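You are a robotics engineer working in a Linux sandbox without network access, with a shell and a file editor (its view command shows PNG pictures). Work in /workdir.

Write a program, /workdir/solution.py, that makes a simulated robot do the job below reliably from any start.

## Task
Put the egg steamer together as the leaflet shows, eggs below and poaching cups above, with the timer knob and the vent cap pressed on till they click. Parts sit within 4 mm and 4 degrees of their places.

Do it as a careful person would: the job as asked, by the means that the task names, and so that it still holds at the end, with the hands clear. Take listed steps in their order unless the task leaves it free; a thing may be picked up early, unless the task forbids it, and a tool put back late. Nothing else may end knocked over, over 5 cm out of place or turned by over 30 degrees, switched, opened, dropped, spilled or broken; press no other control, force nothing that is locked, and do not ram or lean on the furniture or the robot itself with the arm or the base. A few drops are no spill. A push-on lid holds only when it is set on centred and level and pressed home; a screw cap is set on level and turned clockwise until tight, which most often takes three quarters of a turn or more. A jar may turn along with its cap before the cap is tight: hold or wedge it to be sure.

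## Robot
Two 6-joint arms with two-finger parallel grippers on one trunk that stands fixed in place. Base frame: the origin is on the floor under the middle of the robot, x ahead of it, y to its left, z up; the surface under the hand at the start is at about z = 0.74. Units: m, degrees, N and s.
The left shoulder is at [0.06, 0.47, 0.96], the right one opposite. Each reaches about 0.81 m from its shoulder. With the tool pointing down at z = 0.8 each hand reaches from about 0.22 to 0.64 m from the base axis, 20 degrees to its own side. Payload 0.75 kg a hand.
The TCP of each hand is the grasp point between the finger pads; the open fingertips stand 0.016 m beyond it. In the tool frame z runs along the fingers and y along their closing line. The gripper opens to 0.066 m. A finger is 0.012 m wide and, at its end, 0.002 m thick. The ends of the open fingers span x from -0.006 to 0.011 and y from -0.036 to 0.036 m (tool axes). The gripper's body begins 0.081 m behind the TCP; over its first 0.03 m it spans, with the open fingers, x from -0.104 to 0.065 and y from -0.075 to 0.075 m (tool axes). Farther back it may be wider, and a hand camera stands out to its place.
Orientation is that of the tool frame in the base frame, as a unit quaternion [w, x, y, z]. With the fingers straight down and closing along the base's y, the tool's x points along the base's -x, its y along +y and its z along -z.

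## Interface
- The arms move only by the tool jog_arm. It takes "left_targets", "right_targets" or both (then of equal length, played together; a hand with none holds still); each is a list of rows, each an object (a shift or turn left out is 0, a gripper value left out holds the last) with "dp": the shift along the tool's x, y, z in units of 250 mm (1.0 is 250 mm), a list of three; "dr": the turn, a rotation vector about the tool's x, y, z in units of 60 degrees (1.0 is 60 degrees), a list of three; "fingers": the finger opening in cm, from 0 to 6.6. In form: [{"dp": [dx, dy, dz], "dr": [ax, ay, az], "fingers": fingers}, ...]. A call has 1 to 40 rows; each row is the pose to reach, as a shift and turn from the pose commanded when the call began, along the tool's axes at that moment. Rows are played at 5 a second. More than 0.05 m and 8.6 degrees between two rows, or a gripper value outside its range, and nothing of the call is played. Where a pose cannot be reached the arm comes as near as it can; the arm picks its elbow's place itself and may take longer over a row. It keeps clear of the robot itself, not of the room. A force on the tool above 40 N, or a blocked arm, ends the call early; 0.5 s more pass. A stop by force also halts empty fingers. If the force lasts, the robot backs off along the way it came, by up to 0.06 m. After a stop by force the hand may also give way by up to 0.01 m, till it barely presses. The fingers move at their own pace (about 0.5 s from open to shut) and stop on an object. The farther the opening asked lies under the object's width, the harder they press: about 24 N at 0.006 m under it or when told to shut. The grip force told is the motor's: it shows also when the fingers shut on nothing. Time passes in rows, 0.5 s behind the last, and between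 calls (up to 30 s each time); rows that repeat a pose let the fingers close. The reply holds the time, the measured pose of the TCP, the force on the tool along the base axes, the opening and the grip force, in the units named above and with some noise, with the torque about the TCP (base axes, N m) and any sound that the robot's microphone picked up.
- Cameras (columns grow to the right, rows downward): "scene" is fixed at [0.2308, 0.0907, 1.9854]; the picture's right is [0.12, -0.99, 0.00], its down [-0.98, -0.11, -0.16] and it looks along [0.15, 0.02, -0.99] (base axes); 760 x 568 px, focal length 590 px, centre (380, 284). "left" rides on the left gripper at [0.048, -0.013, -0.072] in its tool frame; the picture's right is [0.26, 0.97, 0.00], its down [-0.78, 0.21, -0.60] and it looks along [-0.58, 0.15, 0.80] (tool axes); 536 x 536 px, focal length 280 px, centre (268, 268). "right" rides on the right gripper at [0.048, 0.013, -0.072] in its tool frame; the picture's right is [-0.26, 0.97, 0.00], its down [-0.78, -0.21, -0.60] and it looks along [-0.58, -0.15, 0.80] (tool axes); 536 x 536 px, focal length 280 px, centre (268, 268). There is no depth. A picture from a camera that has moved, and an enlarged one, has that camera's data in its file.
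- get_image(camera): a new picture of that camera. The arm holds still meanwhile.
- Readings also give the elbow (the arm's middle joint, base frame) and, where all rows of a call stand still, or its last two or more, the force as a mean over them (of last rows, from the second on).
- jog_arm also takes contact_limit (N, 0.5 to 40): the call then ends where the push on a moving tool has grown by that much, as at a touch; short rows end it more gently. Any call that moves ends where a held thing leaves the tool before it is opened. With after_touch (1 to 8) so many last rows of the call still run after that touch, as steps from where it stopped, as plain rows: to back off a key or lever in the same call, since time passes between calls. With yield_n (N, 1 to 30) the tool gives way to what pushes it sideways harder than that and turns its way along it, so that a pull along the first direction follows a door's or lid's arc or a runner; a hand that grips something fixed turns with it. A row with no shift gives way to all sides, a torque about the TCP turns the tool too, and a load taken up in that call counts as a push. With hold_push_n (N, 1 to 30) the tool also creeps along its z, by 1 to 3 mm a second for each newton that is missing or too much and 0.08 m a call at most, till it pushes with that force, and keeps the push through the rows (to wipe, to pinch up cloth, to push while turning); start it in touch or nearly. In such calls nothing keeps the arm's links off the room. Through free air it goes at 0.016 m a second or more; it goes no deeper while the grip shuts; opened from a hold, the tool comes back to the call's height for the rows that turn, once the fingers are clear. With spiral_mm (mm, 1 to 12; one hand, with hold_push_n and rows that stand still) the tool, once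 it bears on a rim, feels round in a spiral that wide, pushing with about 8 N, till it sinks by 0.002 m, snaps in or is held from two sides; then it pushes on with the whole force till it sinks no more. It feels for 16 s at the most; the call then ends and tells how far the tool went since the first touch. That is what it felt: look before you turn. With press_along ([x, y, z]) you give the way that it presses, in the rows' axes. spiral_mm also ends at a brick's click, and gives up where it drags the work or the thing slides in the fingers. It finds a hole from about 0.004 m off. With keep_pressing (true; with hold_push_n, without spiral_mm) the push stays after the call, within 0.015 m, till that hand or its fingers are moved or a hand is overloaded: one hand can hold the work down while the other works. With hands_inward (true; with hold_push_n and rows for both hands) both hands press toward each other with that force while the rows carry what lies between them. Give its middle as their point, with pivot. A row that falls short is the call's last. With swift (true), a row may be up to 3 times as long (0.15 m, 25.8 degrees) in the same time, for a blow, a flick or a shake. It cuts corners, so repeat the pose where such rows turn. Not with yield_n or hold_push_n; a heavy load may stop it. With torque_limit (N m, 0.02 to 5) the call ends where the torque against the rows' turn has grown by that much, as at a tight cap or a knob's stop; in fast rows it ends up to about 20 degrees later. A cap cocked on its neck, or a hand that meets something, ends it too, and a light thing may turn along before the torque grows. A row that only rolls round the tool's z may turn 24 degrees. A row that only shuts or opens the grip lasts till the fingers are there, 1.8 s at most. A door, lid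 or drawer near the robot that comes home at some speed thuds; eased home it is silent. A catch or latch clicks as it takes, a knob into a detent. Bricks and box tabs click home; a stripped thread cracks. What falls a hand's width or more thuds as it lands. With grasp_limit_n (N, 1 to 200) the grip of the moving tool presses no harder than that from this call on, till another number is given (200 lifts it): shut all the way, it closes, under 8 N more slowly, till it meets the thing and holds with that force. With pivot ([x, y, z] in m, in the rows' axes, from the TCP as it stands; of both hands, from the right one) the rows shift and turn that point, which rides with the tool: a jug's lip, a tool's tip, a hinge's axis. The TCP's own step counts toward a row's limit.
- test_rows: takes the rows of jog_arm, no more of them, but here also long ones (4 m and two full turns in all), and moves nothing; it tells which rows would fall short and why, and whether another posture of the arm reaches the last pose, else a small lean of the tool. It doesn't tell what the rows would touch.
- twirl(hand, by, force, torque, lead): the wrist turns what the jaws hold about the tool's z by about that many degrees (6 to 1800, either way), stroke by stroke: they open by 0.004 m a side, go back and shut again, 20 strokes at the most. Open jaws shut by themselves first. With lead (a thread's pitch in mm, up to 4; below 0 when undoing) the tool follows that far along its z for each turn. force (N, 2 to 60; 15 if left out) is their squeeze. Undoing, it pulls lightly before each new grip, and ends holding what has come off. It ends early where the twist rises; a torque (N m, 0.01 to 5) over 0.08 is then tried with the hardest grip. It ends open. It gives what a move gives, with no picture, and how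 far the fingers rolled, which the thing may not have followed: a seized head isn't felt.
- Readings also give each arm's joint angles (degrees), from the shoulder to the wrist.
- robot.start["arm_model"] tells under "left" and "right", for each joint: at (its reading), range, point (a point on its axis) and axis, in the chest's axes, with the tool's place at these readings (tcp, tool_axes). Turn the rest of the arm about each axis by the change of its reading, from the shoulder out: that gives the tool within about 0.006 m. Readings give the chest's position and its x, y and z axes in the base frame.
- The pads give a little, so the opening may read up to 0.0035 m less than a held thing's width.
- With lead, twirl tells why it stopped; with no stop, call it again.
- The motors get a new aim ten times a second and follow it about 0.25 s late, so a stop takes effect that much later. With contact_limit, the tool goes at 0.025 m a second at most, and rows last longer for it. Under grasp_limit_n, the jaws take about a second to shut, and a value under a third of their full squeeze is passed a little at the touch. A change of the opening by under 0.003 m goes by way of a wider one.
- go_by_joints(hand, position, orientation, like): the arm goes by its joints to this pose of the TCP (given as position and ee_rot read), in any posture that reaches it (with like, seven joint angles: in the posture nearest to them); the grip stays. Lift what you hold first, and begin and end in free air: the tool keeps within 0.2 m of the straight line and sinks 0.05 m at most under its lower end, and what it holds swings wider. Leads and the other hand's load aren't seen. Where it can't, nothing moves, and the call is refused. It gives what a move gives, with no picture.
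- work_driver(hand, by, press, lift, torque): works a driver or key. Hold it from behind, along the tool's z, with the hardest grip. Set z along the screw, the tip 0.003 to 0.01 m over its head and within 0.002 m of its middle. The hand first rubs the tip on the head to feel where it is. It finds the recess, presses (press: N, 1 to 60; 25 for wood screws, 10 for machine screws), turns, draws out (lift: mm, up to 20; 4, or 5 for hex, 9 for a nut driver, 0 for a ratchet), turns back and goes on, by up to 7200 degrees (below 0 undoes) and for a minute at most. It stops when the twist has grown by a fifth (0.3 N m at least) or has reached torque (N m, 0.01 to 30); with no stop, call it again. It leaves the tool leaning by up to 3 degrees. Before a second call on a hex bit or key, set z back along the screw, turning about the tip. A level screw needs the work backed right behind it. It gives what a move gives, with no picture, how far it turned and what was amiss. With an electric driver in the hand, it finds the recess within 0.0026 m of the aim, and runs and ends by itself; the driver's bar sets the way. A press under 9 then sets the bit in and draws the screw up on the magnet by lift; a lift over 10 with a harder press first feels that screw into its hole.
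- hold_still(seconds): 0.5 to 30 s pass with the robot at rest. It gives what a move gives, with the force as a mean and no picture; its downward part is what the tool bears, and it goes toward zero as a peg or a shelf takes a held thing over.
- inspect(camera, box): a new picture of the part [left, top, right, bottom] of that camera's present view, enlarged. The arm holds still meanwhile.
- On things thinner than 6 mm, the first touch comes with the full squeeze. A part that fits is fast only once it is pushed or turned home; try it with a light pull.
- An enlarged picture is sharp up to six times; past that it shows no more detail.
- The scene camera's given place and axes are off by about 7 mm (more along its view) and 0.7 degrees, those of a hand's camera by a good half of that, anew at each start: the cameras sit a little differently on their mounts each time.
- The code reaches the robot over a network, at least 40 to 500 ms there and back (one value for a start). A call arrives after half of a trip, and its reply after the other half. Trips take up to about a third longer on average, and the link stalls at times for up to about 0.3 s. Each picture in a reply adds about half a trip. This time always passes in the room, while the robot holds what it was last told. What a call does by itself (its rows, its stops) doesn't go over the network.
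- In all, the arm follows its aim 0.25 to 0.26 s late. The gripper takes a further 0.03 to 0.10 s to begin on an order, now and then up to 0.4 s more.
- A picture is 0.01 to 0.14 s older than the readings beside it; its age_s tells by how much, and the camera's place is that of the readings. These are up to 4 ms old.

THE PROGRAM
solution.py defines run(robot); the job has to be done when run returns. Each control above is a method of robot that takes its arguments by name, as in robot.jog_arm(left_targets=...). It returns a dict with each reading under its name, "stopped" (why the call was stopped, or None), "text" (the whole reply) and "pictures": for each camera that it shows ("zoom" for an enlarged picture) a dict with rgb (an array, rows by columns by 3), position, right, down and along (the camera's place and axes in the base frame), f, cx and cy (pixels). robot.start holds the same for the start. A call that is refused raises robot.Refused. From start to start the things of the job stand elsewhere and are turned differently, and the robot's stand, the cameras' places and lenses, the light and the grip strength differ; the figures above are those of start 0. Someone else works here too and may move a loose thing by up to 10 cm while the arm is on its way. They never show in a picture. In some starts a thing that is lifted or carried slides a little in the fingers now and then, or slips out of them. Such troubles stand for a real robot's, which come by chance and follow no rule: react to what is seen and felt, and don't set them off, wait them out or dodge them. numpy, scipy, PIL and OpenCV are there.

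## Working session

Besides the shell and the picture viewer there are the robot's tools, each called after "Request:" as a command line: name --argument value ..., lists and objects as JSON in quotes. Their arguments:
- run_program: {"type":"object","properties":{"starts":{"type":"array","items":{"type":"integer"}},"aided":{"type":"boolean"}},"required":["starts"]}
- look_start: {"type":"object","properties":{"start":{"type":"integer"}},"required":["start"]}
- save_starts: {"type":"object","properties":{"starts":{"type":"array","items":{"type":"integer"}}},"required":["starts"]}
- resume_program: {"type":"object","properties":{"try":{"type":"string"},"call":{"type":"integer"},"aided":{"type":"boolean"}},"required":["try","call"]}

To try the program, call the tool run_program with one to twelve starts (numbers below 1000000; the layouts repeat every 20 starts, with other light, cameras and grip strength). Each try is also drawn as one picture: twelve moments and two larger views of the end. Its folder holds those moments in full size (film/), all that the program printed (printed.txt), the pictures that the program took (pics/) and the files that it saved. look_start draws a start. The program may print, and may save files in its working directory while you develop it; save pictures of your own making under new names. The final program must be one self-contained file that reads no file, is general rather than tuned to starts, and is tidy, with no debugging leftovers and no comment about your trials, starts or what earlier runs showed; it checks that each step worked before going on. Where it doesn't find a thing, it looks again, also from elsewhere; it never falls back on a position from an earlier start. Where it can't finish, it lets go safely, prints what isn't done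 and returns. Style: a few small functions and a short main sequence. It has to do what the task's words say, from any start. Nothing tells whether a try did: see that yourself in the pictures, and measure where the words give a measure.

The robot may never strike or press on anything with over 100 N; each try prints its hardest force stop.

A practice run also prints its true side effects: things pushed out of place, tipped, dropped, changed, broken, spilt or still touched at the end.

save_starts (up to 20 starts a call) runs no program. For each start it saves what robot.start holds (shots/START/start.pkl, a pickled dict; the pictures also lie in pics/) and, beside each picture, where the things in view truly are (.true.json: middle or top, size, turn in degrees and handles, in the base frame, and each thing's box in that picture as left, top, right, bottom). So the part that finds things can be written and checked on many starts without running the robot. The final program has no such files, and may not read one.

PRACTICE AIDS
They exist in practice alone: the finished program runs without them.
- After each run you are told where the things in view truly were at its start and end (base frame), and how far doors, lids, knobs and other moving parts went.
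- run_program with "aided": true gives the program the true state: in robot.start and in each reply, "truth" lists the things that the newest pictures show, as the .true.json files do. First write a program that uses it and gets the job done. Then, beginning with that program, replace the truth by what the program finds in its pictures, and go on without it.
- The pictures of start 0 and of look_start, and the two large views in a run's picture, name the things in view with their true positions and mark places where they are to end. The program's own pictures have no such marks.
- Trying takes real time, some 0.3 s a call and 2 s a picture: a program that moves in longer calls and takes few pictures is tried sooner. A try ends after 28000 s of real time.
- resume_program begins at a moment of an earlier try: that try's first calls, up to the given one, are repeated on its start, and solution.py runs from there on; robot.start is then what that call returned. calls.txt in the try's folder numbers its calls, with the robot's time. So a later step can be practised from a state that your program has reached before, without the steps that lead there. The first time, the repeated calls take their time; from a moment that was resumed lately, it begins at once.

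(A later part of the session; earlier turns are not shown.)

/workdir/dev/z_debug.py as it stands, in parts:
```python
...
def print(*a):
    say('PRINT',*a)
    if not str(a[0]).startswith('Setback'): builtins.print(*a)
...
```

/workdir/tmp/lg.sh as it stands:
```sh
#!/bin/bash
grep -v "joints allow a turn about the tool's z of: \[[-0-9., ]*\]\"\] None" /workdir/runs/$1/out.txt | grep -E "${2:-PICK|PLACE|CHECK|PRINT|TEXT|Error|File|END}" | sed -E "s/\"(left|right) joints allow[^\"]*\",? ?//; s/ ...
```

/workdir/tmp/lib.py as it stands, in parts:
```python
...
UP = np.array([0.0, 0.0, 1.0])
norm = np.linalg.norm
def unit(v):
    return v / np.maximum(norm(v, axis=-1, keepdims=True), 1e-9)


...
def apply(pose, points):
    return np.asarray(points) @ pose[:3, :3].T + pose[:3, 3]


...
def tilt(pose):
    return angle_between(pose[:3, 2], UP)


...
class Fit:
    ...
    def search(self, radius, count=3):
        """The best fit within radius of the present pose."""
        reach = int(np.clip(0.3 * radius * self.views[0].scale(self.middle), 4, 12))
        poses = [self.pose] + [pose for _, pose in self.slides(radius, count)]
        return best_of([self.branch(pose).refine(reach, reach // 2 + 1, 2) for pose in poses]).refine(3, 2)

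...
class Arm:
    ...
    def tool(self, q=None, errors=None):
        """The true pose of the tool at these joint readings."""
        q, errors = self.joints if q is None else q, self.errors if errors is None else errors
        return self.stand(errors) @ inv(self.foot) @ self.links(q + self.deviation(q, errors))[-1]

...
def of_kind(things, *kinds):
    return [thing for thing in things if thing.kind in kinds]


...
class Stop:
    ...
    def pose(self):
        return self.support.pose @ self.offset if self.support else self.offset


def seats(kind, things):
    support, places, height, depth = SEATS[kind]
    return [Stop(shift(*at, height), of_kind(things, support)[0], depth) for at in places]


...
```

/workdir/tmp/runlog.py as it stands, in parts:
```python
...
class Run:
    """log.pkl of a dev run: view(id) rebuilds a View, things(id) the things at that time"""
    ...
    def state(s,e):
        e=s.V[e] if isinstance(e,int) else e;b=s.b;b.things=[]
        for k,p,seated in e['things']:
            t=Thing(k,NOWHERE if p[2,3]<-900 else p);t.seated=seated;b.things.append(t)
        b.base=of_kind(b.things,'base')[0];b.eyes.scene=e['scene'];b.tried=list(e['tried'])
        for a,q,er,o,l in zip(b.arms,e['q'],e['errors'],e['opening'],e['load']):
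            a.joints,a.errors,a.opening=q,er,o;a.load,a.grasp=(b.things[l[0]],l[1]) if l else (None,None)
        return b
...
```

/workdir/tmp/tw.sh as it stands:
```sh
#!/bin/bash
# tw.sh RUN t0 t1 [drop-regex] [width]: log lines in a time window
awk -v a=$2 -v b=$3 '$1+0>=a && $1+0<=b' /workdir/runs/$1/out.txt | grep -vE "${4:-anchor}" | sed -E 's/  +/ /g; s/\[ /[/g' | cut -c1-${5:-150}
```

View /workdir/runs/019_start36/film.png

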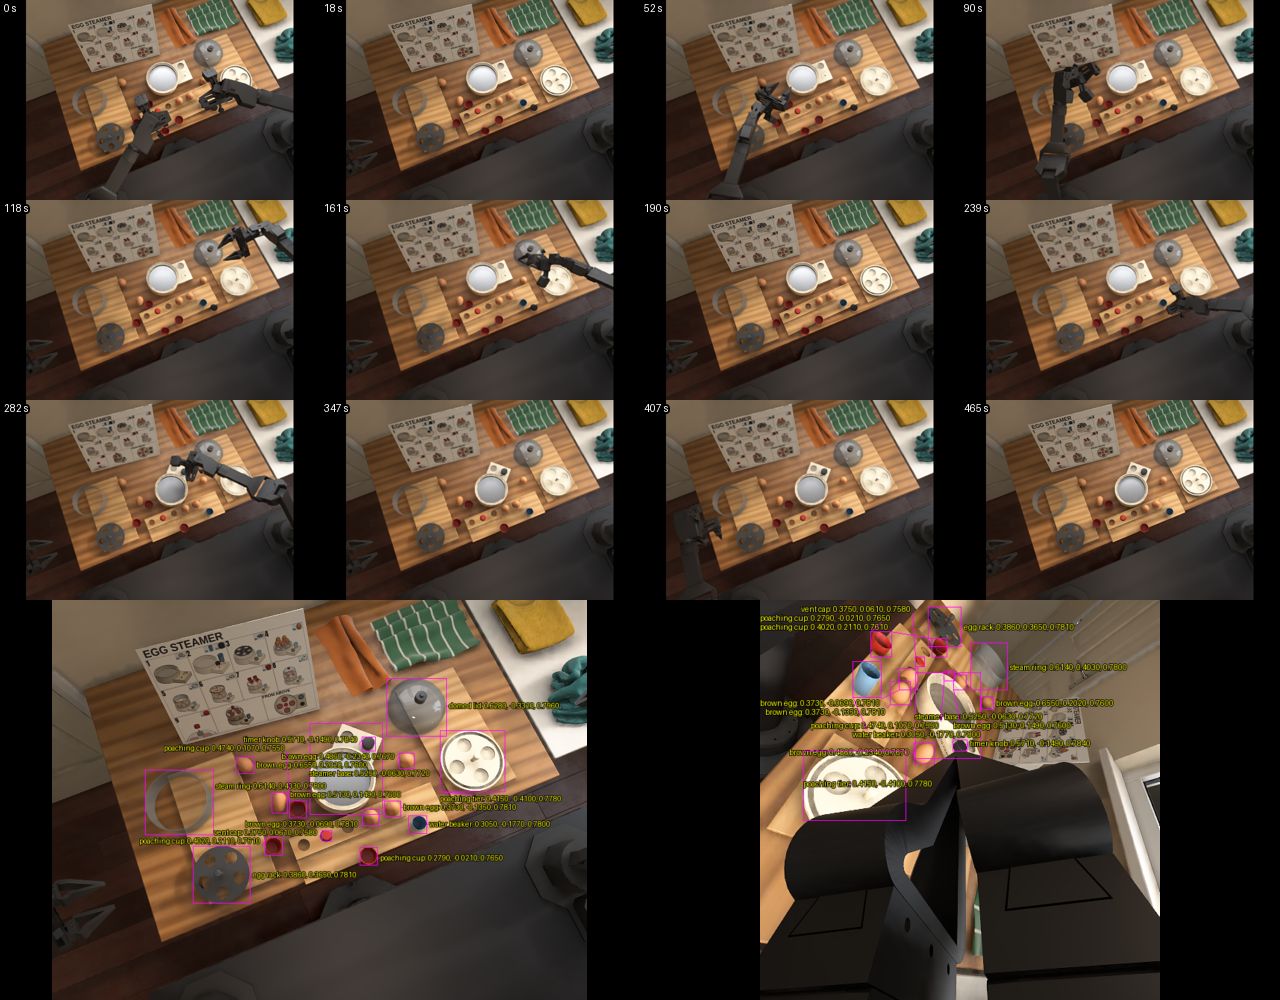

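```bash
cd /workdir; tmp/lg.sh 019_start21 "" 150; echo; tmp/lg.sh 019_start22 "" 130
```

```text
 208.9 PICK knob right [557. -126. 750.] tilt 1 lean 17 call 118 cpu 72
 264.9 PLACE knob seat [549. -44. 774.] tilt 0 lean 19 call 125
 290.5 CHECK knob True [0.9]
 307.5 TEXT 152 jog_arm ['heard: snap'] None
 318.8 CHECK knob True [0.4]
 318.8 PICK beaker right [353. -46. 781.] tilt 0 lean 33 call 162 cpu 80
 338.6 TEXT 168 jog_arm ['heard: thud, thud'] None
 338.6 PLACE beaker seat [613. -44. 762.] tilt 0 lean 33 call 168
 362.9 PRINT Setback: the hand does not settle
 365.6 PLACE beaker seat [614. -44. 762.] tilt 0 lean 34 call 181
 421.8 CHECK beaker True [1.4]
 421.8 PICK rack left [368. 471. 769.] tilt 7 lean 17 call 262 cpu 109
 469.0 PLACE rack seat [580. 84. 780.] tilt 0 lean 24 call 270
 524.6 CHECK rack True [1.2]
 623.5 PRINT Stopping: the egg is not to be seen
 641.6 PRINT Not done: egg, ring, tier, cup, lid, cap.
 641.6 END cpu 177.993396575

 191.4 PICK knob right [523. -282. 760.] tilt 1 lean 1 call 115 cpu 70
 244.9 PLACE knob seat [495. -104. 774.] tilt 0 lean 0 call 123
 271.9 CHECK knob True [1.]
 288.2 TEXT 151 jog_arm ['heard: snap'] None
 298.5 CHECK knob True [0.5]
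 298.5 PICK beaker right [268. -119. 780.] tilt 0 lean 12 call 161 cpu 79
 318.1 PLACE beaker seat [559. -104. 762.] tilt 0 lean 12 call 168
 345.3 CHECK beaker True [1.7]
 345.3 PICK rack left [333. 423. 770.] tilt 0 lean 20 call 208 cpu 93
 376.7 PLACE rack seat [525. 24. 780.] tilt 0 lean 20 call 215
 427.9 CHECK rack True [2.2]
 427.9 PICK egg left [419. 181. 766.] tilt 39 lean 1 call 247 cpu 109
 450.1 PLACE egg seat [577. 22. 786.] tilt 0 lean 39 call 254
 497.3 CHECK egg False [14.2]
 497.3 PICK egg left [575. 23. 814.] tilt 10 lean 43 call 286 cpu 126
 525.2 PLACE egg rest [367. 134. 752.] tilt 0 lean 33 call 293
 561.1 PICK egg left [319. -25. 774.] tilt 61 lean 19 call 314 cpu 137
 583.6 PLACE egg seat [577. 23. 786.] tilt 0 lean 42 call 321
 626.8 CHECK egg True [1.4]
 626.8 PICK egg right [367. 133. 780.] tilt 2 lean 32 call 349 cpu 150
 648.8 PLACE egg seat [542. -23. 786.] tilt 0 lean 30 call 355
 684.4 CHECK egg True [1.9 2.1]
 684.4 PICK egg left [424. 315. 771.] tilt 89 lean 35 call 379 cpu 160
 702.1 PLACE egg seat [541. 73. 786.] tilt 0 lean 54 call 385
 739.6 CHECK egg True [2.3 1.9 1.9]
 739.6 PICK egg right [360. -148. 770.] tilt 90 lean 24 call 409 cpu 174
 773.6 PLACE egg seat [486. -4. 786.] tilt 0 lean 66 call 417
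 814.7 CHECK egg True [1.7 2.3 2.1 2.1]
 814.7 PICK egg right [400. -240. 760.] tilt 105 lean 3 call 441 cpu 188
 840.4 PLACE egg rest [300. -202. 774.] tilt 95 lean 7 call 448
 870.3 CHECK egg True [1.7 2.3 2.2 2.2]
 870.3 PICK egg left [300. -178. 771.] tilt 89 lean 44 call 471 cpu 199
 897.2 PLACE egg seat [485. 55. 786.] tilt 0 lean 45 call 479
 938.3 CHECK egg False [1.7 2.2 2. 2.1 11.3]
 938.3 PICK egg left [484. 55. 814.] tilt 8 lean 17 call 506 cpu 214
 968.4 PLACE egg seat [485. 55. 786.] tilt 0 lean 9 call 515
 995.9 CHECK egg False [1.7 2.1 1.6 1.9 14.2]
 995.9 PICK egg left [485. 56. 814.] tilt 10 lean 5 call 540 cpu 228
1022.0 PLACE egg seat [485. 55. 786.] tilt 0 lean 12 call 546
1054.1 CHECK egg False [2.1 3. 1.8 2. 5. ]
1054.1 PICK egg left [575. 27. 814.] tilt 2 lean 28 call 574 cpu 251
1090.3 PLACE egg rest [367. -64. 752.] tilt 0 lean 30 call 581
1121.0 CHECK egg True [2.1 2.1 1.9]
1121.0 PICK egg left [485. 55. 814.] tilt 4 lean 26 call 605 cpu 263
1146.3 PLACE egg seat [575. 27. 786.] tilt 0 lean 30 call 612
1183.2 CHECK egg False [2.2 2. 3.5 12.6]
1183.2 PICK egg left [575. 26. 814.] tilt 10 lean 27 call 644 cpu 290
1224.7 PLACE egg rest [367. 2. 752.] tilt 0 lean 18 call 653
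1250.0 CHECK egg True [2.2 2. ]
1250.0 PICK egg left [542. 73. 814.] tilt 2 lean 55 call 675 cpu 302
1274.9 PLACE egg seat [576. 25. 786.] tilt 0 lean 54 call 682
1278.0 PRINT Setback: the egg has slipped
1283.5 PLACE egg seat [576. 25. 786.] tilt 0 lean 54 call 688
1290.9 PRINT Setback: the hand does not settle
1293.3 PLACE egg rest [273. 354. 774.] tilt 95 lean 24 call 695
1318.8 PRINT Setback: a pose is out of reach
1332.1 CHECK egg True [2. 1.8]
1332.1 PICK egg left [301. 355. 770.] tilt 88 lean 32 call 723 cpu 322
1357.1 PLACE egg seat [576. 25. 786.] tilt 0 lean 57 call 730
1409.0 CHECK egg False [5.2 0.9 1.7]
1409.0 PICK egg left [367. 1. 780.] tilt 1 lean 15 call 769 cpu 339
1432.4 PLACE egg seat [540. 73. 786.] tilt 0 lean 15 call 775
1452.2 PRINT Setback: the egg does not go in
1454.9 PLACE egg seat [540. 72. 786.] tilt 0 lean 14 call 790
1482.2 PRINT Setback: the egg does not go in
1484.9 PLACE egg seat [540. 72. 786.] tilt 0 lean 13 call 813
1505.0 PRINT Setback: the egg does not go in
1507.6 PLACE egg rest [367. 134. 752.] tilt 0 lean 14 call 830
1533.4 CHECK egg True [0.9 1.8]
1533.4 PICK egg left [367. 134. 780.] tilt 2 lean 17 call 853 cpu 362
1555.9 PLACE egg seat [540. 73. 786.] tilt 0 lean 15 call 859
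1589.3 PRINT Setback: the egg does not go in
1591.9 PLACE egg seat [540. 72. 786.] tilt 0 lean 15 call 879
1608.6 PRINT Setback: the egg does not go in
1611.2 PLACE egg seat [541. 72. 786.] tilt 0 lean 15 call 894
1637.9 CHECK egg True [1.4 1.7 3. ]
1637.9 PICK egg right [485. -4. 814.] tilt 4 lean 17 call 915 cpu 381
1658.8 PRINT Setback: there is no way to move the egg
1663.1 PRINT Setback: there is no way to move the egg
1667.6 PRINT Setback: there is no way to move the egg
1672.1 PRINT Setback: there is no way to move the egg
1678.8 PRINT Setback: there is no way to move the egg
1685.8 PRINT Setback: there is no way to move the egg
1692.5 PRINT Stopping: the egg cannot be set down
1696.4 TEXT 936 jog_arm ["stopped in row 1 (right hand): the force on the tool changed by as much as was asked; the commanded pose
1697.4 TEXT 937 jog_arm ['heard: thud'] None
1709.7 PRINT Not done: egg, ring, tier, cup, lid, cap.
1709.7 END cpu 399.72414011
```

```bash
cd /workdir/tmp; cat > e2.py <<'EOF'
import sys,re,glob
kind=sys.argv[2]
for f in sorted(glob.glob(f'../runs/{sys.argv[1]}_start*/out.txt')):
    L=[re.sub(r'\[ +','[',re.sub(' +',' ',l.strip())) for l in open(f)];cur=None
    for i,l in enumerate(L):
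        if f'PLACE {kind} seat' in l: cur=dict(t=l.split()[0],lean=re.search(r'lean (\d+)',l)[1],s=[],aim='',q='',rel='',mis=[])
        elif 'PLACE' in l: cur=None
        elif cur:
            if 'aim miss' in l: cur['aim']=l.split('miss ')[1]
            if ' land ' in l: cur['q']=l.split(' q ')[1].replace('.','')
            if 'sunk' in l: cur['s'].append(re.search(r'sunk (\[.*?\])',l)[1])
            if 'relaxed' in l: cur['rel']=l.split('relaxed ')[1]
            if 'grip' in l: cur['g']=l.split()[2]
            if 'misfit' in l: cur['mis'].append(l.split('misfit ')[1])
            if 'Setback' in l or 'CHECK' in l:
                if cur['s']: print(f[-10:-8],cur['t'].split('.')[0],'L',cur['lean'],*([cur['q'],cur['aim']] if len(sys.argv)>3 else []),cur['s'][0],len(cur['s']),cur['s'][-1],'R',cur['rel'],'g',cur.get('g'),'=>',l.split(kind)[-1][:28])
                cur=None
EOF
python e2.py 019 egg
```

```text
20 620 L 30 [1.9 -0.1 5.4] 2 [1.4 -0.1 0.1] R [3.8 -1.4 13.5] [0.5 0.4 -0.1] g None =>  does not go in
20 743 L 29 [-0.2 0.4 -0.6] 2 [-0.1 0.2 0.6] R [0. -0.2 2.7] [-0.3 0.3 -0.1] g 60 =>  False [16.9]
20 874 L 42 [0.4 0.4 0.8] 2 [0.5 0.4 -0. ] R [0.1 0.1 1.4] [0.1 0.6 0.1] g 60 =>  True [1.8]
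20 936 L 48 [-0.2 -0.2 0.8] 2 [0.5 -0.1 0.3] R [0.5 -0.1 -0.2] [0.1 0.2 -0.1] g 51 =>  False [4.7 1.2]
20 1009 L 51 [-0.4 -0.3 -0. ] 3 [0.8 -1. 2.1] R [0.6 -0.6 1.5] [0.2 -0.5 -0.1] g 51 =>  False [15.5 1.8]
20 1098 L 51 [0.5 0.6 0.3] 3 [0.8 0.5 0.1] R [0.8 0.5 -0.4] [0.2 0.4 -0.2] g 51 =>  False [4.1 1.6]
20 1169 L 27 [1.5 0.2 3.8] 2 [1.7 -0.1 -0.7] R [5.5 -2.6 19.4] [-0.2 0.1 -0.2] g None =>  does not go in
20 1224 L 26 [0.7 -0.3 1.5] 3 [0.8 -0.1 -0.6] R [2.3 -1.8 9.3] [-0.1 -0.2 -0.3] g None =>  does not go in
20 1299 L 29 [0.2 0.7 -0.2] 2 [-0.1 0.7 -0.2] R [-0.2 0.7 0.3] [-0.2 0.9 -0.1] g 60 =>  True [1.8]
20 1365 L 54 [0.2 0.5 0.2] 3 [0.4 0.6 0.1] R [0.5 0.7 -0.4] [-0.2 0.7 -0.2] g 51 =>  True [1.4 1.4]
20 1483 L 18 [0.3 0.3 1.1] 2 [0.6 0.3 0.1] R [0.3 0.9 0.7] [-0. -0.1 -0. ] g 57 =>  True [1.5 1.5 1.8]
20 1604 L 15 [0.4 -0.1 0.5] 3 [0.3 -0.1 -0.5] R [-0.1 0. 1. ] [-0.4 -0.4 -0. ] g 60 =>  True [1.4 1.3 2.1 1.8]
20 1737 L 42 [0.4 -0.1 -0.9] 4 [1.1 0.3 0.8] R [0.7 0.6 0.2] [0.8 0.9 0.1] g 51 =>  True [2.2 1.1 1.2 1.5 1.5]
22 450 L 39 [0.3 -0.1 -0.5] 2 [0.4 0. 0.4] R [0.4 -0.7 1.8] [-0.3 -0. 0.1] g 60 =>  False [14.2]
22 583 L 42 [0.5 0.2 1. ] 2 [0.7 0.1 0.1] R [0.4 0.4 -0.4] [0.2 0.9 0.1] g 60 =>  True [1.4]
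22 648 L 30 [-0.4 0.4 -0.2] 3 [0.3 1.1 0.3] R [-0.1 0.9 0.8] [0.1 -0.4 -0. ] g 48 =>  True [1.9 2.1]
22 702 L 54 [-0.3 0.5 1.2] 3 [0.2 0.6 0.6] R [0.2 0.7 -0.1] [-0.7 -0.1 0.1] g 60 =>  True [2.3 1.9 1.9]
22 773 L 66 [-0.3 0.3 0.3] 4 [0.3 0.8 -0.1] R [0.3 0.8 -0.7] [-0.7 -0.7 0.1] g 57 =>  True [1.7 2.3 2.1 2.1]
22 897 L 45 [-0.2 -0.4 -0.7] 2 [0.2 -0.2 0.4] R [0.5 -0.3 0.4] [0.8 1. -0.2] g 51 =>  False [1.7 2.2 2. 2.1 11.3]
22 968 L 9 [-0.1 0.2 -0.6] 2 [0.3 0.5 0.6] R [-0.2 0.9 0.2] [0.6 0.6 0. ] g 51 =>  False [1.7 2.1 1.6 1.9 14.2
22 1022 L 12 [0.4 -0.5 0.2] 2 [0.6 0. 0.2] R [0.1 0. 0.5] [0.6 0.6 0. ] g 54 =>  False [2.1 3. 1.8 2. 5. ]
22 1146 L 30 [1. 0.4 2.9] 4 [1.9 -0.3 0.5] R [2.4 -0.9 2.9] [0.3 0. -0.2] g 48 =>  False [2.2 2. 3.5 12.6]
22 1357 L 57 [0.2 0.2 1.3] 2 [0.1 0.1 -0. ] R [-0.1 0.3 -0.9] [0.3 0. 0. ] g 45 =>  False [5.2 0.9 1.7]
22 1432 L 15 [-0.3 0.5 -1.4] 1 [-0.3 0.5 -1.4] R [0.3 -0.4 6.1] [0.7 0.1 -0.3] g None =>  does not go in
22 1454 L 14 [0.9 -0. 1.8] 3 [1. -0.3 1.4] R [2.4 -1.1 9.2] [0.2 0.2 -0.2] g None =>  does not go in
22 1484 L 13 [0.2 0.3 1. ] 2 [0.2 0.2 0.5] R [1.8 -1. 4.7] [0.1 0.1 0.1] g None =>  does not go in
22 1555 L 15 [0.8 -0.4 0.8] 3 [0.6 -0.3 -0.3] R [0.9 -0.5 3.3] [0.2 0. -0. ] g None =>  does not go in
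22 1591 L 15 [-0. 0.4 0.1] 2 [0.2 -0. 0.5] R [0.4 -0.1 3.5] [-0.1 0.4 -0.2] g None =>  does not go in
22 1611 L 15 [0.5 1. -0.4] 3 [0.5 0.5 0.2] R [0.2 0.9 1.2] [0.3 0.9 0.1] g 57 =>  True [1.4 1.7 3. ]
24 532 L 51 [0. 0.4 -0.4] 2 [-0.1 0.6 0.6] R [-0.7 1. -0.5] [-1.3 -0.3 0.2] g 60 =>  True [1.8]
24 639 L 33 [-0.3 0.6 -0.2] 2 [-0.2 0.5 0.7] R [-0.3 0.4 1. ] [-0.1 0.2 0.1] g 51 =>  True [1.9 1.7]
24 758 L 33 [-0.5 0.4 -0.3] 2 [-0.5 0.2 -0. ] R [-0.7 0.3 -0.7] [-0.2 0.3 -0.1] g 54 =>  True [2.2 2. 1.9]
24 818 L 48 [-0.3 0.1 0.2] 2 [-0.1 0.5 0.4] R [-0.4 0.7 0.1] [0.8 0.3 0.3] g 57 =>  True [1.6 1.9 1.8 1.8]
24 885 L 57 [0.3 0.2 -0.3] 4 [1. -0.4 0.2] R [0.7 -0.2 -0.3] [0.7 0.3 0. ] g 48 =>  False [1.1 1.8 1.3 1. 3.3]
24 984 L 17 [0.2 1. 1. ] 3 [0.4 1.1 0.3] R [-0.5 1.2 0.7] [-0.2 0.2 -0.1] g 48 =>  False [1.2 1.5 1.1 1.2 3.8]
24 1044 L 18 [-0.2 0.5 -0.6] 3 [-0.3 1.2 0.6] R [0. 1.7 2.9] [-0.2 -0.3 -0.1] g 51 =>  False [2.1 1.5 1.2 1.1 11.3
24 1132 L 42 [-0.2 -0.2 -0.2] 2 [-0.6 -0.2 0.1] R [-0.7 -0.4 -0.3] [-0.2 0.2 0.2] g 51 =>  True [1.5 1.9 1.3 1.8 1.7]
26 536 L 42 [-0.6 0.5 0.2] 3 [-0.7 0.8 -0.3] R [-0.5 0.9 -0.8] [-0.1 0.4 0.1] g 60 =>  True [2.]
26 632 L 60 [0.4 0.2 1.1] 2 [0.5 -0. 0.4] R [0.5 0.1 -0.4] [0.2 0.1 0.2] g 48 =>  False [3.4 1.4]
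26 712 L 39 [0.6 1.3 -0.3] 2 [0.4 1.1 -0.3] R [0.4 0.9 0.3] [-0.5 1.3 -0.2] g 51 =>  True [2.3 1.3]
26 828 L 42 [-0.3 0.5 -0.1] 2 [-0.3 0.6 0.4] R [-0.8 -0. -0.4] [-0.2 0.5 -0.2] g 54 =>  True [1.4 1.8 1.3]
26 901 L 63 [-0.3 0.2 -1.2] 4 [0.2 0.4 0.8] R [0. 0.5 0. ] [-0.2 0.3 -0. ] g 57 =>  False [1.8 1.9 1.1 3.6]
26 973 L 24 [0.1 0.6 1. ] 2 [-0.1 0.5 0.2] R [-0.8 -0.2 -0.7] [-0.4 0.6 0. ] g 54 =>  True [2.4 2.5 2.3 2.6]
26 1119 L 15 [0.3 0.8 0.6] 4 [0.5 1. 0.1] R [1.7 1.6 2.7] [-0.2 -0.3 0.1] g 54 =>  False [2.5 19.4 1.4 1.2 4.1
26 1198 L 27 [0.4 0.1 -0.6] 2 [-0.5 0.6 -0.5] R [-0.7 0.7 0.1] [-0.2 0.3 -0.1] g 51 =>  True [2.4 1.8 1.6 3.4]
26 1271 L 12 [-0.5 -0. 0.6] 2 [-0.1 0. 0.8] R [0.6 0.4 4.5] [0.1 -0.3 -0.1] g None =>  does not go in
26 1317 L 10 [-0.2 0.1 -1. ] 2 [-0.4 0.3 0.6] R [-0.1 0.1 1.9] [-0.5 0.1 -0. ] g 48 =>  False [2.5 15.4 2. 1.9 3.2]
26 1399 L 27 [0.1 0.9 -0.1] 3 [0.3 1.2 0.3] R [-0.1 0.7 0.4] [-0.6 0.9 -0.1] g 48 =>  False [2.6 11.7 1.6 1.5 4.4
26 1469 L 30 [-0.5 0.2 -1.2] 2 [-0.6 0.5 0.5] R [-1.2 0.9 0.2] [-0.4 -0.1 0.2] g 51 =>  False [2.3 2. 2.1 5.9]
26 1612 L 33 [-0.2 0.4 -1.2] 2 [-0.1 0.8 0.5] R [-1.4 0.8 -0.9] [0.1 0.5 0. ] g 48 =>  False [2.5 9.1 2.2 2.2]
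26 1678 L 39 [-0.9 0.1 -0.6] 2 [-1. 0.1 0.3] R [-1.7 0.1 -0.7] [-0.2 0.5 -0.1] g 48 =>  True [2.5 2.4 2.6 2.5]
26 1746 L 12 [-0.1 1. 0.7] 3 [0.2 1.2 0.1] R [1.1 2.4 1.2] [0.3 -0.1 0.1] g 51 =>  False [3.3 3.4 1.5 1.2 13.5
26 1833 L 30 [-1.1 0.2 -0.5] 3 [-0.4 0.4 0.5] R [-0.5 -0.1 -0.6] [-0.9 0.4 -0.2] g 48 =>  True [3. 2.5 1.7 1.6 1.9]
28 476 L 36 [0.1 -0.3 0.9] 2 [0. -0.2 0.3] R [0.5 -1.6 2.6] [-0.7 0.3 -0.5] g 60 =>  False [15.]
28 589 L 29 [0.1 -0.2 0.6] 2 [0. -0.1 0.4] R [-0.1 0.5 2.2] [0.6 -0. -0. ] g 60 =>  True [2.]
28 705 L 45 [-1.1 -0.6 -0.3] 2 [-1. -0.3 0.7] R [-1.5 -1.2 0.5] [-0. 0. -0.1] g 54 =>  True [1.6 2. ]
28 769 L 18 [0.7 -0.4 1.2] 2 [0.8 -0.7 0.5] R [0.7 -1.3 5.7] [-0.2 0.4 0. ] g None =>  does not go in
28 798 L 16 [2. -0. 3.2] 3 [1.9 -0.1 0.4] R [2.5 -1.3 7.2] [-0.8 1. 0. ] g None =>  does not go in
28 909 L 18 [0.6 -0.3 1.1] 2 [0.5 -0.3 0.4] R [1.3 -0.6 4.7] [-0.2 -0. -0.1] g None =>  does not go in
28 933 L 16 [0.5 0.2 -0.7] 2 [0.9 0.5 0.2] R [2.5 -0.9 3.7] [-1. 0.6 0. ] g None =>  does not go in
28 952 L 16 [0.3 0.1 0. ] 3 [0.3 -0. -0.3] R [-0.7 0.2 0.2] [-0.7 0.6 -0. ] g 57 =>  False [13.8 2.1 2.1]
28 1040 L 51 [-0.4 -0.4 0.8] 2 [-0.3 0. 0.5] R [-0.2 -0.1 0. ] [1.1 0.6 -0.3] g 57 =>  False [9.1 2.2 2.2]
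28 1103 L 36 [-0.4 0.2 -0.9] 4 [-0.3 0.5 0.7] R [0.8 0.5 4.8] [-0.4 0.1 -0.3] g None =>  does not go in
28 1139 L 37 [-0.2 0.3 1.2] 3 [-0.5 0.6 -0.1] R [0.2 0.4 2.3] [-0.6 0.1 -0.3] g 51 =>  False [14.4 1.5 1.6]
28 1263 L 37 [0.5 0.7 2.4] 4 [0.6 1.3 0.8] R [2.4 3.2 10.4] [0.9 -0.4 -0.1] g None =>  does not go in
28 1299 L 36 [-0.1 0.3 1.3] 3 [-0.2 0.9 -0.2] R [-0.3 0.8 -0.6] [0.3 0. 0. ] g 60 =>  True [1.4 1.5 1.8]
28 1380 L 66 [-0.4 -0. -0.2] 2 [-0.4 0.2 0. ] R [0.1 0.3 -0.7] [0.6 -0.2 0.1] g 54 =>  True [1.3 1.4 1.8 1.6]
28 1498 L 39 [-0.4 0.7 -0.2] 2 [-0.3 0.2 0.6] R [-0.4 0.5 -0.3] [0.6 0.3 -0.1] g 51 =>  False [1.3 1.4 1.8 1.4 10.6
28 1578 L 6 [0.8 -0.4 0.7] 3 [0.9 -0.6 0.3] R [0.1 -0.3 2.4] [-0.4 -0.1 -0. ] g 54 =>  False [0.9 0.8 1.8 1.6 10.7
28 1654 L 12 [0.3 0.4 1. ] 2 [0.2 0.3 0.4] R [-0.9 0.7 -0.2] [0.1 0.5 -0. ] g 51 =>  False [1.2 1. 2.2 2. 14.3]
28 1721 L 21 [0.4 0.5 0.1] 3 [0.5 0.2 -0.1] R [-0.3 0.2 0.1] [-0.3 0.4 -0.1] g 48 =>  True [1.4 1. 2.3 2.2 1.4]
34 608 L 30 [-0.2 0.2 -0.7] 2 [-0.2 0.4 0.7] R [-0.3 -0.2 -0.3] [-0.1 -0.3 -0. ] g 60 =>  True [1.3]
34 664 L 30 [0.3 0.2 -0.2] 3 [0.4 0.7 0.7] R [0.3 0.9 0.3] [0.4 -0.4 0.2] g 45 =>  False [0.4 4.7]
34 788 L 33 [-0.2 0. 0. ] 4 [-0.2 0. 0.6] R [-0.4 -0.1 -0.2] [0.3 0.5 0. ] g 54 =>  True [1. 2.]
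34 849 L 22 [0.6 0.4 1.6] 3 [0.7 0.6 -0.1] R [0.4 0.6 -1. ] [-0.2 -0.1 -0.2] g 57 =>  True [0.5 2.1 0.5]
34 917 L 57 [0.4 -0.2 0.6] 2 [0.5 -0.3 0.2] R [0.6 -0.4 -0.1] [0.4 -0.3 -0.2] g 51 =>  True [0.4 2.3 0.3 2.3]
34 1025 L 12 [-0. 0.8 -0.6] 3 [0.4 0.9 0.7] R [-0.2 0.7 1.2] [-0.5 0.6 -0.1] g 51 =>  False [0.5 1.8 0.6 2.4 10.3
34 1083 L 12 [-0.1 0.3 0.8] 3 [0.2 0.3 0.6] R [-0.6 -0. -0.5] [-0.2 0.3 0.1] g 48 =>  True [0.7 1.7 0.7 2.6 2.3]
```

```bash
cd /workdir; tmp/tw.sh 019_start20 619 660 "anchor|refit" 130; echo; tmp/tw.sh 019_start20 1168 1200 "anchor|refit" 130; echo; tmp/tw.sh 019_start22 1431 1485 "anchor|refit" 130; echo; tmp/tw.sh 019_start22 967 996 "anchor|refit|misfit" 130; sed -n 1,3p runs/019_start20/calls.txt | cut -c1-200; ls runs/019_start20 | grep -v jpg
```

```text
 620.0 PLACE egg seat [677. 135. 787.] tilt 0 lean 30 call 323
 632.1 aim miss [-0.9 -1.1 17.4] [-2.1 -1.7 -0. ]
 644.6 land 5 miss [0.4 0.1 1.3] q [-30. 66. 29. 9. 58. 163.]
 644.6 aim miss [-0.5 1. 8.9] [0.5 1. -0. ]

1169.1 PLACE egg seat [642. 93. 787.] tilt 0 lean 27 call 623
1173.3 aim miss [0.5 3.1 15.4] [0.1 -0.1 -0. ]
1181.2 land 3 miss [0.4 -0. 0.3] q [-30. 63. 34. -11. 56. 21.]
1181.2 aim miss [0.8 -0.1 8.5] [-0.3 -0.3 -0. ]
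1195.0 land 6 miss [0.4 0. 1.7] q [-30. 65. 30. -10. 60. 21.]
1195.0 aim miss [0.3 0.6 9.5] [0.4 0.8 0. ]
1198.5 sunk [1.5 0.2 3.8] F [-2.7, 1.2, 1.4]
1199.7 sunk [1.7 -0.1 -0.7] F [-5.3, 2.7, 3.2]

1432.4 PLACE egg seat [540. 73. 786.] tilt 0 lean 15 call 775
1437.5 aim miss [0.7 -0.6 20.8] [-0.4 -0.2 0. ]
1447.7 land 4 miss [0.3 0.1 1.2] q [-37. 58. 41. -4. 70. 17.]
1447.7 aim miss [0.5 0.3 9.2] [0.6 -0.3 -0. ]
1451.2 sunk [-0.3 0.5 -1.4] F [-0.2, 1.3, 1.6]
1452.2 relaxed [0.3 -0.4 6.1] [0.7 0.1 -0.3]
1452.2 PRINT Setback: the egg does not go in
1452.2 withdraw from [540.3 72.4 824.3] F [-8.6, 6.1, -0.4]
1454.9 PLACE egg seat [540. 72. 786.] tilt 0 lean 14 call 790
1457.1 aim miss [-1.5 0. 20.9] [-0.4 0.2 -0. ]
1467.3 land 4 miss [-0.2 -0.1 1.2] q [-36. 62. 34. -9. 76. 37.]
1467.3 aim miss [-0.3 -0.7 9. ] [-0.8 0.5 -0. ]
1475.7 land 3 miss [-0.3 0. -0.8] q [-36. 63. 32. -8. 77. 36.]
1475.7 aim miss [-0.6 0.4 7.4] [0.5 0.6 0. ]
1479.1 sunk [0.9 -0. 1.8] F [0.4, -0.6, 0.9]
1480.2 sunk [0.8 -0.2 1.6] F [-0.3, -1.0, 1.8]
1481.2 sunk [1. -0.3 1.4] F [0.8, 0.1, 4.5]
1482.2 relaxed [2.4 -1.1 9.2] [0.2 0.2 -0.2]
1482.2 PRINT Setback: the egg does not go in
1482.2 withdraw from [542.8 71.5 827.2] F [-9.7, 6.4, -0.8]
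1484.9 PLACE egg seat [540. 72. 786.] tilt 0 lean 13 call 813

 968.4 PLACE egg seat [485. 55. 786.] tilt 0 lean 9 call 515
 972.0 aim miss [-0.7 0. 17.9] [-0.2 0.1 -0. ]
 980.2 land 3 miss [-0.1 -0.2 0.7] q [-42. 55. 46. -5. 74. 31.]
 980.2 aim miss [-0.3 0.1 8.9] [0.5 0.3 -0. ]
 983.8 sunk [-0.1 0.2 -0.6] F [1.0, -1.6, 1.0]
 984.8 sunk [0.3 0.5 0.6] F [-0.5, 1.3, 1.3]
 985.8 relaxed [-0.2 0.9 0.2] [0.6 0.6 0. ]
 987.0 grip 51 ->51.3 0.0
 995.9 CHECK egg False [1.7 2.1 1.6 1.9 14.2]
 995.9 identify egg [485.4 56. 813.7] 0.75 [87. 70. 62.] err [0.4 0.3 0.2] tilt 10.2/9 [260, 261, 262] d081
 995.9 PICK egg left [485. 56. 814.] tilt 10 lean 5 call 540 cpu 228
1 0.8 s go_by_joints
2 1.6 s go_by_joints
3 5.8 s jog_arm
calls.txt
film
film.png
log.pkl
out.txt
pics
printed.txt
solution.py
```

```bash
cd /workdir/tmp; python e2.py 018 egg | cut -c1-120; cat runlog.py | head -60
```

```text
22 408 L 36 [0.3 -0.1 0.6] 2 [0.5 -0.4 0.9] R  g 60 =>  True [2.8]
22 489 L 36 [-0.2 0.5 -0.5] 2 [0.1 0.8 1.2] R  g 51 =>  False [1.5 3.4]
22 591 L 29 [0.3 0.1 1.1] 2 [0.2 0.4 0.4] R  g 45 =>  False [23.2 1.5]
22 666 L 24 [0.4 0.4 0.6] 2 [0.8 0.8 1.1] R  g 57 =>  True [1.3 1.4]
22 712 L 57 [0.1 -0.2 0.3] 2 [-0. -0.3 1.2] R  g 60 =>  True [1.3 1.8 1.3]
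22 799 L 54 [-0.3 -0.1 0.1] 2 [0.4 0.8 2.2] R  g 60 =>  False [3.4 1.2 1.6 1.2]
22 867 L 18 [-0.4 0.8 1.7] 2 [-0. 1.1 1.7] R  g 60 =>  True [1.5 1.3 1.8 1.2]
22 960 L 42 [-0.2 0.2 -0.7] 2 [0.1 0.5 1.6] R  g 48 =>  False [1.7 1.3 2.7 3.2 2.2]
22 1017 L 21 [0.8 0.4 1.8] 2 [1.2 0.2 1.3] R  g 48 =>  True [1.5 2.4 3.2 2.7 2.3]
24 409 L 45 [-0.4 -0.1 -0.3] 2 [-0.3 -0.3 0.6] R  g 60 =>  True [1.4]
24 460 L 30 [0.4 -0.4 0.5] 2 [0.5 -0.7 0.7] R  g 54 =>  True [1.4 1.8]
24 513 L 24 [-0.1 0.3 1.6] 2 [0.1 0.3 0.4] R  g 54 =>  True [1.3 1.5 1.7]
24 564 L 48 [0. -0.5 0.8] 2 [0.9 -0.9 2.5] R  g 57 =>  False [6.8 1.2 1.4 2.1]
24 631 L 24 [0.9 -0.2 1. ] 2 [1.3 -0.3 2.1] R  g 48 =>  True [1.4 1.3 1.5 2.1]
24 677 L 57 [-0. 0.2 -0.6] 2 [0.1 0.1 1.1] R  g 45 =>  False [3.2 1.3 1.6 2.4 7.5]
24 741 L 15 [-0.7 -0.8 -2. ] 2 [0.2 -0.1 1.7] R  g 51 =>  True [3.1 1.3 1.6 2.3 2.1]
25 409 L 30 [0. 0.1 0.2] 2 [0.3 -0.3 1.3] R  g 60 =>  False [5.5]
25 463 L 33 [0.6 -0.1 0.7] 2 [0.7 -0.1 1.3] R  g 57 =>  False [9.7]
25 589 L 33 [-0.7 0.7 -1.8] 2 [-0.6 0.8 1. ] R  g 60 =>  True [1.4]
25 673 L 30 [-0.3 -0.1 -0.8] 2 [-0.2 -0. 0.5] R  g 48 =>  True [1.3 1.4]
25 720 L 62 [-0.1 0.1 0.2] 2 [0.3 0.3 1. ] R  g 60 =>  True [1.3 1.4 2.2]
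25 784 L 66 [1.1 -0.9 0.1] 2 [1.4 -0.7 1.5] R  g 51 =>  True [1.2 1.3 2.3 1.3]
25 899 L 48 [0.3 0.1 0.2] 2 [0.9 0. 1.4] R  g 51 =>  False [1.1 1.3 1.7 4. 1.6]
25 962 L 8 [0.6 0.4 0.4] 2 [0.5 -0.2 0.7] R  g 51 =>  True [1.2 1.4 1.5 1.9 1.6]
27 399 L 54 [0.3 0.2 -0.7] 2 [0.3 0.4 0.7] R  g 60 =>  True [1.5]
27 460 L 33 [0.3 0.2 0.3] 2 [0.7 -0.1 1.3] R  g 54 =>  True [1.4 1.3]
27 503 L 48 [-0.2 0.1 0.3] 2 [0.3 0.5 1.3] R  g 57 =>  True [1.4 1.3 1.4]
27 553 L 54 [0.6 -0.3 1.2] 2 [0.7 -0.2 1.5] R  g 57 =>  False [1.3 1.4 8.2 1.5]
27 616 L 24 [0.7 -0.5 2.7] 2 [0.9 -0.6 1.5] R  g 51 =>  False [1.5 4.3 5.2 1.5]
27 682 L 39 [-0.1 0.9 0.5] 2 [0.3 0.4 1.5] R  g 48 =>  True [1.5 1.3 1.5]
27 728 L 30 [0.2 -0.1 -0.2] 2 [0.1 0.5 1.3] R  g 45 =>  False [1.5 1.3 4.5 1.4]
27 782 L 24 [-0. 0.6 -1.5] 2 [0.3 0.2 1.8] R  g 60 =>  True [1.5 1.9 1.5 1.5]
27 850 L 60 [0.2 0. 0.5] 2 [0.7 0.1 1.3] R  g 48 =>  False [1.4 1.2 1.8 8. 1.6]
27 914 L 30 [0.4 0.2 -0.9] 2 [0.7 -0.3 1.4] R  g 51 =>  False [1.4 1.2 1.5 4.3 1.3]
27 976 L 24 [-0.5 -0.1 0.7] 2 [0.2 -0.7 1.1] R  g 51 =>  True [1.4 1.2 2. 1.4 1.6]
from data import *
class Run:
    """log.pkl of a dev run: view(id) rebuilds a View, things(id) the things at that time"""
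    def __init__(s,name):
        s.dir='/workdir/runs/'+name;s.L=[]
        with open(s.dir+'/log.pkl','rb') as f:
            try:
                while 1: s.L.append(pickle.load(f))
            except EOFError: pass
        s.start=s.L[0]['start'];s.V={e['id']:e for e in s.L if e['what']=='view'};s.picks=[e for e in s.L if e['what']=='pick']
        s.files=sorted(glob.glob(s.dir+'/pics/*.png'),key=lambda f:int(f.split('/')[-1].split('_')[0]))[3:]
        s.b=Bench(s)
    def state(s,e):
        e=s.V[e] if isinstance(e,int) else e;b=s.b;b.things=[]
        for k,p,seated in e['things']:
            t=Thing(k,NOWHERE if p[2,3]<-900 else p);t.seated=seated;b.things.append(t)
        b.base=of_kind(b.things,'base')[0];b.eyes.scene=e['scene'];b.tried=list(e['tried'])
        for a,q,er,o,l in zip(b.arms,e['q'],e['errors'],e['opening'],e['load']):
            a.joints,a.errors,a.opening=q,er,o;a.load,a.grasp=(b.things[l[0]],l[1]) if l else (None,None)
        return b
    def view(s,i):
        e=s.V[i];T=e['pose']
        v=View(dict(rgb=cv2.imread(s.files[i-1])[:,:,::-1],position=T[:3,3]/1000,right=T[:3,0],down=T[:3,1],along=T[:3,2],f=e['focal'],cx=e['centre'][0]+.5,cy=e['centre'][1]+.5))
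        v.camera=e['camera'];v.slack=np.eye(3)*(0.3 if v.camera=='scene' else 2);v.id=i
        for a in s.b.arms: v.blockers+=[(fingers_shape(round(a.opening)),a.tool())] if a.side==v.camera else a.bodies()
        return v
    def feed(s,ids):
        """bench whose views() returns these pictures"""
        b=s.state(ids[0]);b.views=lambda *a:[s.view(i) for i in ids];return b
def edge_offsets(v,shape,pose,others,reach=6):
    """median outward offset (mm) and mean strength of each edge"""
    out=[]
    for ed in [*shape.edges,*shape.details]:
        sh=Shape(shape.solids,[ed],cuts=shape.cuts,clear=shape.clear);rows=v.visible(sh,pose,others)
        if len(rows)<6: out.append('   -    ');continue
        n,o,w=v.match(rows,pose,reach);k=w>.3
        out.append('%5.1f/%2.0f'%(np.median(o[k])/v.scale(pose[:3,3]) if k.any() else 0,min(99,100*w.mean())))
    return ' '.join(out)
```

```bash
cd /workdir/tmp; cat ../dev/[a-w]_*.py > lib.py; cat > e3.py <<'EOF'
from runlog import *
rows=[]
for f in sorted(glob.glob('../runs/01[89]_start*/out.txt')):
    name=f.split('/')[-2];R=Run(name);L=[re.sub(r'\[ +','[',re.sub(' +',' ',l.strip())) for l in open(f)];cur=None
    num=lambda s:np.array([float(x) for x in re.findall(r'-?\d+\.\d*',s)])
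    for l in L:
        if 'PLACE egg seat' in l: cur=dict(s=[])
        elif 'PLACE' in l or 'Setback' in l: cur=None
        elif cur is not None:
            if 'aim miss' in l: cur['aim']=num(l.split('miss')[1])
            if 'refit egg' in l and 'g' not in cur: cur['id']=int(re.search(r'\[(\d+),',l)[1])
            if 'sunk' in l: cur['off']=num(l.split('sunk')[1])[:3]-[0,0,2.5]
            if 'relaxed' in l: cur['off']=num(l.split('relaxed')[1])[:3]
            if ' grip ' in l:
                cur['g']=int(l.split()[2]);e=R.V[cur['id']];k=0 if e['load'][0] else 1;b=R.state(e);T=b.arms[k].tool();i=e['load'][k][0];rack=of_kind(b.things,'rack')[0]
                seat=min(seats('egg',b.things),key=lambda s:norm(s.pose[:3,3]-b.things[i].middle))
                t=float(l.split()[0]);nx=[p for p in R.picks if p['t']>t]
                if nx:
                    P=nx[0]['things'][i][1];y=unit(T[:3,1]*[1,1,0]);x=np.cross(y,UP);x*=np.sign(x@T[:3,2]);y=np.cross(UP,x);F=np.array([x,y,UP])
                    rp=[p for kk,p,_ in nx[0]['things'] if kk=='rack'][0];sc=apply(P,[0,0,23])-apply(rp@seat.offset,[0,0,23])
                    rows.append((tilt(P),'%s %4d L%2d g%d off %s held %s -> tilt %s c %s'%(name[1:3]+name[-3:],t,180-tilt(T),cur['g'],F@cur['off'],(F@np.cross(cur['aim'][3:],UP))[:2],np.degrees(F@P[:3,2])[:2],F@sc)))
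                cur=None
for t,s in sorted(rows):
    if t>2.6 or hash(s)%3==0: print(re.sub(r'\[ +','[',re.sub(' +',' ',s)))
print(len(rows),sum(t>2.6 for t,s in rows))
EOF
NOCAT=1 python e3.py
```

```text
19t20 1395 L54 g51 off [0.7 0.5 -0.4] held [0.7 0.2] -> tilt [-0. 0.3] c [0.2 0.1 -0.4]
19t20 901 L42 g60 off [0.1 0.1 1.4] held [0.3 -0.2] -> tilt [-0.2 0.4] c [0. -0. -0.2]
18t27 875 L60 g48 off [0.7 0.2 -1.2] held [0.2 0.4] -> tilt [0.5 0.3] c [0.1 -0.1 -0. ]
19t24 1150 L43 g51 off [-0.6 0.5 -0.3] held [0. 0.] -> tilt [-0.5 -0.4] c [0.1 -0.1 -0.3]
19t24 792 L34 g54 off [-0.4 0.7 -0.7] held [0.2 0.1] -> tilt [0.6 0.6] c [-0.1 -0.1 -0.1]
19t34 631 L30 g60 off [-0.4 -0. -0.3] held [-0.4 0. ] -> tilt [-0.5 -0.7] c [-0.1 -0. -0.1]
19t22 616 L42 g60 off [0.3 0.5 -0.4] held [0.6 -0.1] -> tilt [0.9 -0.5] c [0.1 0. -0. ]
18t27 701 L39 g48 off [-0.2 0.4 -1. ] held [-0.3 0.4] -> tilt [-1.1 0.2] c [0.1 0. -0.1]
19t24 850 L48 g57 off [-0.4 0.7 0.1] held [0. -0.6] -> tilt [0.9 -0.7] c [-0. -0.1 -0.2]
19t22 1399 L57 g45 off [-0.3 -0.1 -0.9] held [0.4 0. ] -> tilt [1.2 0.2] c [0.1 -0.2 -0.1]
18t25 809 L64 g51 off [1.2 -1. -1. ] held [0.6 -0.2] -> tilt [1.3 -0.2] c [0.2 -0.3 -0.1]
18t27 820 L22 g60 off [0.2 0.3 -0.7] held [0.3 0.3] -> tilt [1.1 1. ] c [0.3 -0.2 -0.2]
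19t22 674 L31 g48 off [0.6 0.7 0.8] held [-0.4 0.2] -> tilt [-1.5 -0.4] c [-0.1 0.1 -0. ]
19t26 738 L39 g51 off [0.5 0.9 0.3] held [1. 0.3] -> tilt [0.1 -1.6] c [-0.3 0. -0. ]
19t26 1003 L24 g54 off [-0.8 0.1 -0.7] held [0.4 0. ] -> tilt [-1.9 -0.5] c [0.2 -0. -0.4]
18t22 982 L44 g48 off [0.2 0.5 -0.9] held [-0.2 0.4] -> tilt [-0.9 1.9] c [-0.5 -0.2 -0.2]
18t25 750 L66 g60 off [-0.2 0.3 -1.5] held [0.3 0. ] -> tilt [-2.1 -0.5] c [-0. 0.2 -0.2]
19t22 1628 L14 g57 off [-0.6 0.7 1.2] held [0.5 0.2] -> tilt [2.2 0.7] c [0.4 -0. -0. ]
19t26 1236 L27 g51 off [0.2 1. 0.1] held [0.1 0.1] -> tilt [-2.5 0.2] c [0.1 -0.1 -0.3]
19t24 1008 L15 g48 off [1. 0.8 0.7] held [0.2 -0.1] -> tilt [-2.6 -0.4] c [-0.1 0.1 0.2]
18t22 454 L37 g60 off [0.6 -0.3 -1.6] held [-0.1 -0.5] -> tilt [-1.7 -2.1] c [-0.1 -0.2 -0.1]
18t22 1039 L20 g48 off [1.1 0.5 -1.2] held [0.5 0.5] -> tilt [-0.2 2.8] c [0.3 -0.1 -0.1]
19t26 1502 L32 g51 off [0.1 1.5 0.2] held [0.1 0.4] -> tilt [-2.8 1.2] c [-0.2 0. -0.1]
19t20 1125 L54 g51 off [0.9 0.3 -0.4] held [0.4 -0.1] -> tilt [-3. -0.5] c [-0. -0. -0.4]
18t22 825 L54 g60 off [0.5 0.7 -0.3] held [0. 0.1] -> tilt [-2.8 -2.1] c [-0.6 0. 0.1]
19t20 964 L49 g51 off [0.5 -0.2 -0.2] held [0.1 -0. ] -> tilt [-3.5 -0.6] c [-0.1 -0.1 -0.5]
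19t22 1039 L 8 g54 off [0.1 0. 0.5] held [0.5 -0.3] -> tilt [3.6 0.5] c [0.4 -0.1 -0.6]
19t34 697 L25 g45 off [0.4 0.9 0.3] held [-0.1 -0.4] -> tilt [0.8 3.6] c [0. 0.7 0. ]
18t27 942 L32 g51 off [0.6 0.5 -1.1] held [-0. -0.1] -> tilt [-3.6 -1.3] c [-0.2 -0.3 -0.1]
18t25 923 L50 g51 off [0.9 -0. -1.1] held [0.1 -0. ] -> tilt [-4.2 0.3] c [-0.2 -0.1 0.2]
18t27 750 L29 g45 off [0.5 0.2 -1.2] held [0.3 -0.1] -> tilt [3.5 2.7] c [0.1 0.2 -0.1]
18t27 646 L22 g51 off [0.9 0.5 -1. ] held [0.5 -0.1] -> tilt [-2.5 -4.6] c [-0.1 -0.6 -0.1]
18t25 429 L29 g60 off [0.4 -0.2 -1.2] held [-0.5 -0.5] -> tilt [-2.4 5. ] c [-0.4 0.6 0.3]
19t28 1061 L52 g57 off [-0.2 -0. 0. ] held [0. -0.9] -> tilt [-6.9 0.2] c [-0.4 0.2 -0.5]
18t24 595 L49 g57 off [0.9 -0.9 0. ] held [-1. -0.2] -> tilt [-6.9 0.6] c [-0.5 0. -0.2]
19t26 1631 L33 g48 off [-1.4 0.8 -0.9] held [0.1 -0.1] -> tilt [-2.6 6.5] c [-0.1 0.3 -0.3]
19t28 1536 L42 g51 off [-0.4 0.5 -0.3] held [0.1 -0.6] -> tilt [-5.6 -5. ] c [-0.4 -0.4 -0. ]
19t34 1051 L 9 g51 off [0.6 0.4 1.2] held [0.5 -0.2] -> tilt [5.7 -5. ] c [0.3 0.4 0.5]
18t24 704 L58 g45 off [0.1 0.1 -1.4] held [0.1 0. ] -> tilt [-7. -3.] c [-0.7 -0.6 -0.3]
19t24 1092 L15 g51 off [0.3 1.7 2.9] held [-0.1 0.3] -> tilt [7.6 1.8] c [0.4 0.1 0.3]
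19t28 1618 L 8 g54 off [0.2 -0.2 2.4] held [-0.5 0.2] -> tilt [-7.2 3.2] c [-0.4 -0.1 -0.1]
19t22 922 L46 g51 off [0.5 -0.2 0.4] held [0.9 -0.3] -> tilt [-7.7 2.2] c [-0.4 -0.6 -0.8]
18t27 577 L56 g57 off [0.7 -0.2 -1. ] held [0.2 0.1] -> tilt [-7.8 1.4] c [-0.4 -0.1 -0.9]
19t26 1427 L30 g48 off [-0.3 0.6 0.4] held [0.5 0.5] -> tilt [-8.2 -0.5] c [-0.2 0.2 -0.6]
19t26 1793 L13 g51 off [1.4 2.2 1.2] held [0.3 -0. ] -> tilt [-8.6 -3.3] c [-0.3 -0.1 -0.7]
19t22 1173 L30 g48 off [2.5 0.3 2.9] held [0.6 -0.3] -> tilt [-9.5 -1. ] c [-0.7 -0.2 -0.5]
19t28 991 L16 g57 off [-0.7 0.2 0.2] held [0.2 0.7] -> tilt [9.6 -0. ] c [0.5 0.1 -0.3]
18t25 476 L33 g57 off [0.7 0. -1.2] held [0.3 -0.2] -> tilt [-5.7 -7.8] c [-0.3 -0.6 -0.3]
19t22 482 L40 g60 off [0.5 -0.6 1.8] held [-0.4 0.2] -> tilt [-9.3 -3.5] c [-0.4 -0.2 -0.6]
19t28 1680 L 9 g51 off [-0.9 0.7 -0.2] held [0.1 0. ] -> tilt [9.7 2.7] c [0.5 0. -0.6]
19t28 1162 L36 g51 off [0.4 0. 2.3] held [0.4 0. ] -> tilt [-7.2 7.1] c [-0.3 0.6 -0.1]
19t22 987 L 8 g51 off [-0.9 0.1 0.2] held [0.6 0.1] -> tilt [-8. 6.2] c [0.1 -0.1 -0.6]
19t28 498 L36 g60 off [0.8 -1.5 2.6] held [0.2 0.5] -> tilt [-10.5 3. ] c [-0.5 0.3 -0.6]
19t20 1054 L51 g51 off [0.4 -0.7 1.5] held [-0.4 -0.3] -> tilt [3. 10.7] c [-0. 0.4 -0.5]
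19t26 1362 L10 g48 off [0. 0.1 1.9] held [0.2 0.1] -> tilt [9.8 7.1] c [0.5 0.4 -0.2]
19t20 775 L30 g60 off [0.1 -0.2 2.7] held [0. 0.2] -> tilt [-10.1 6.7] c [-0.3 0.2 -0.3]
19t26 1154 L16 g54 off [2.3 0.5 2.7] held [0. 0.2] -> tilt [-13.3 -0.7] c [-0.5 -0. -0.2]
98 38
```

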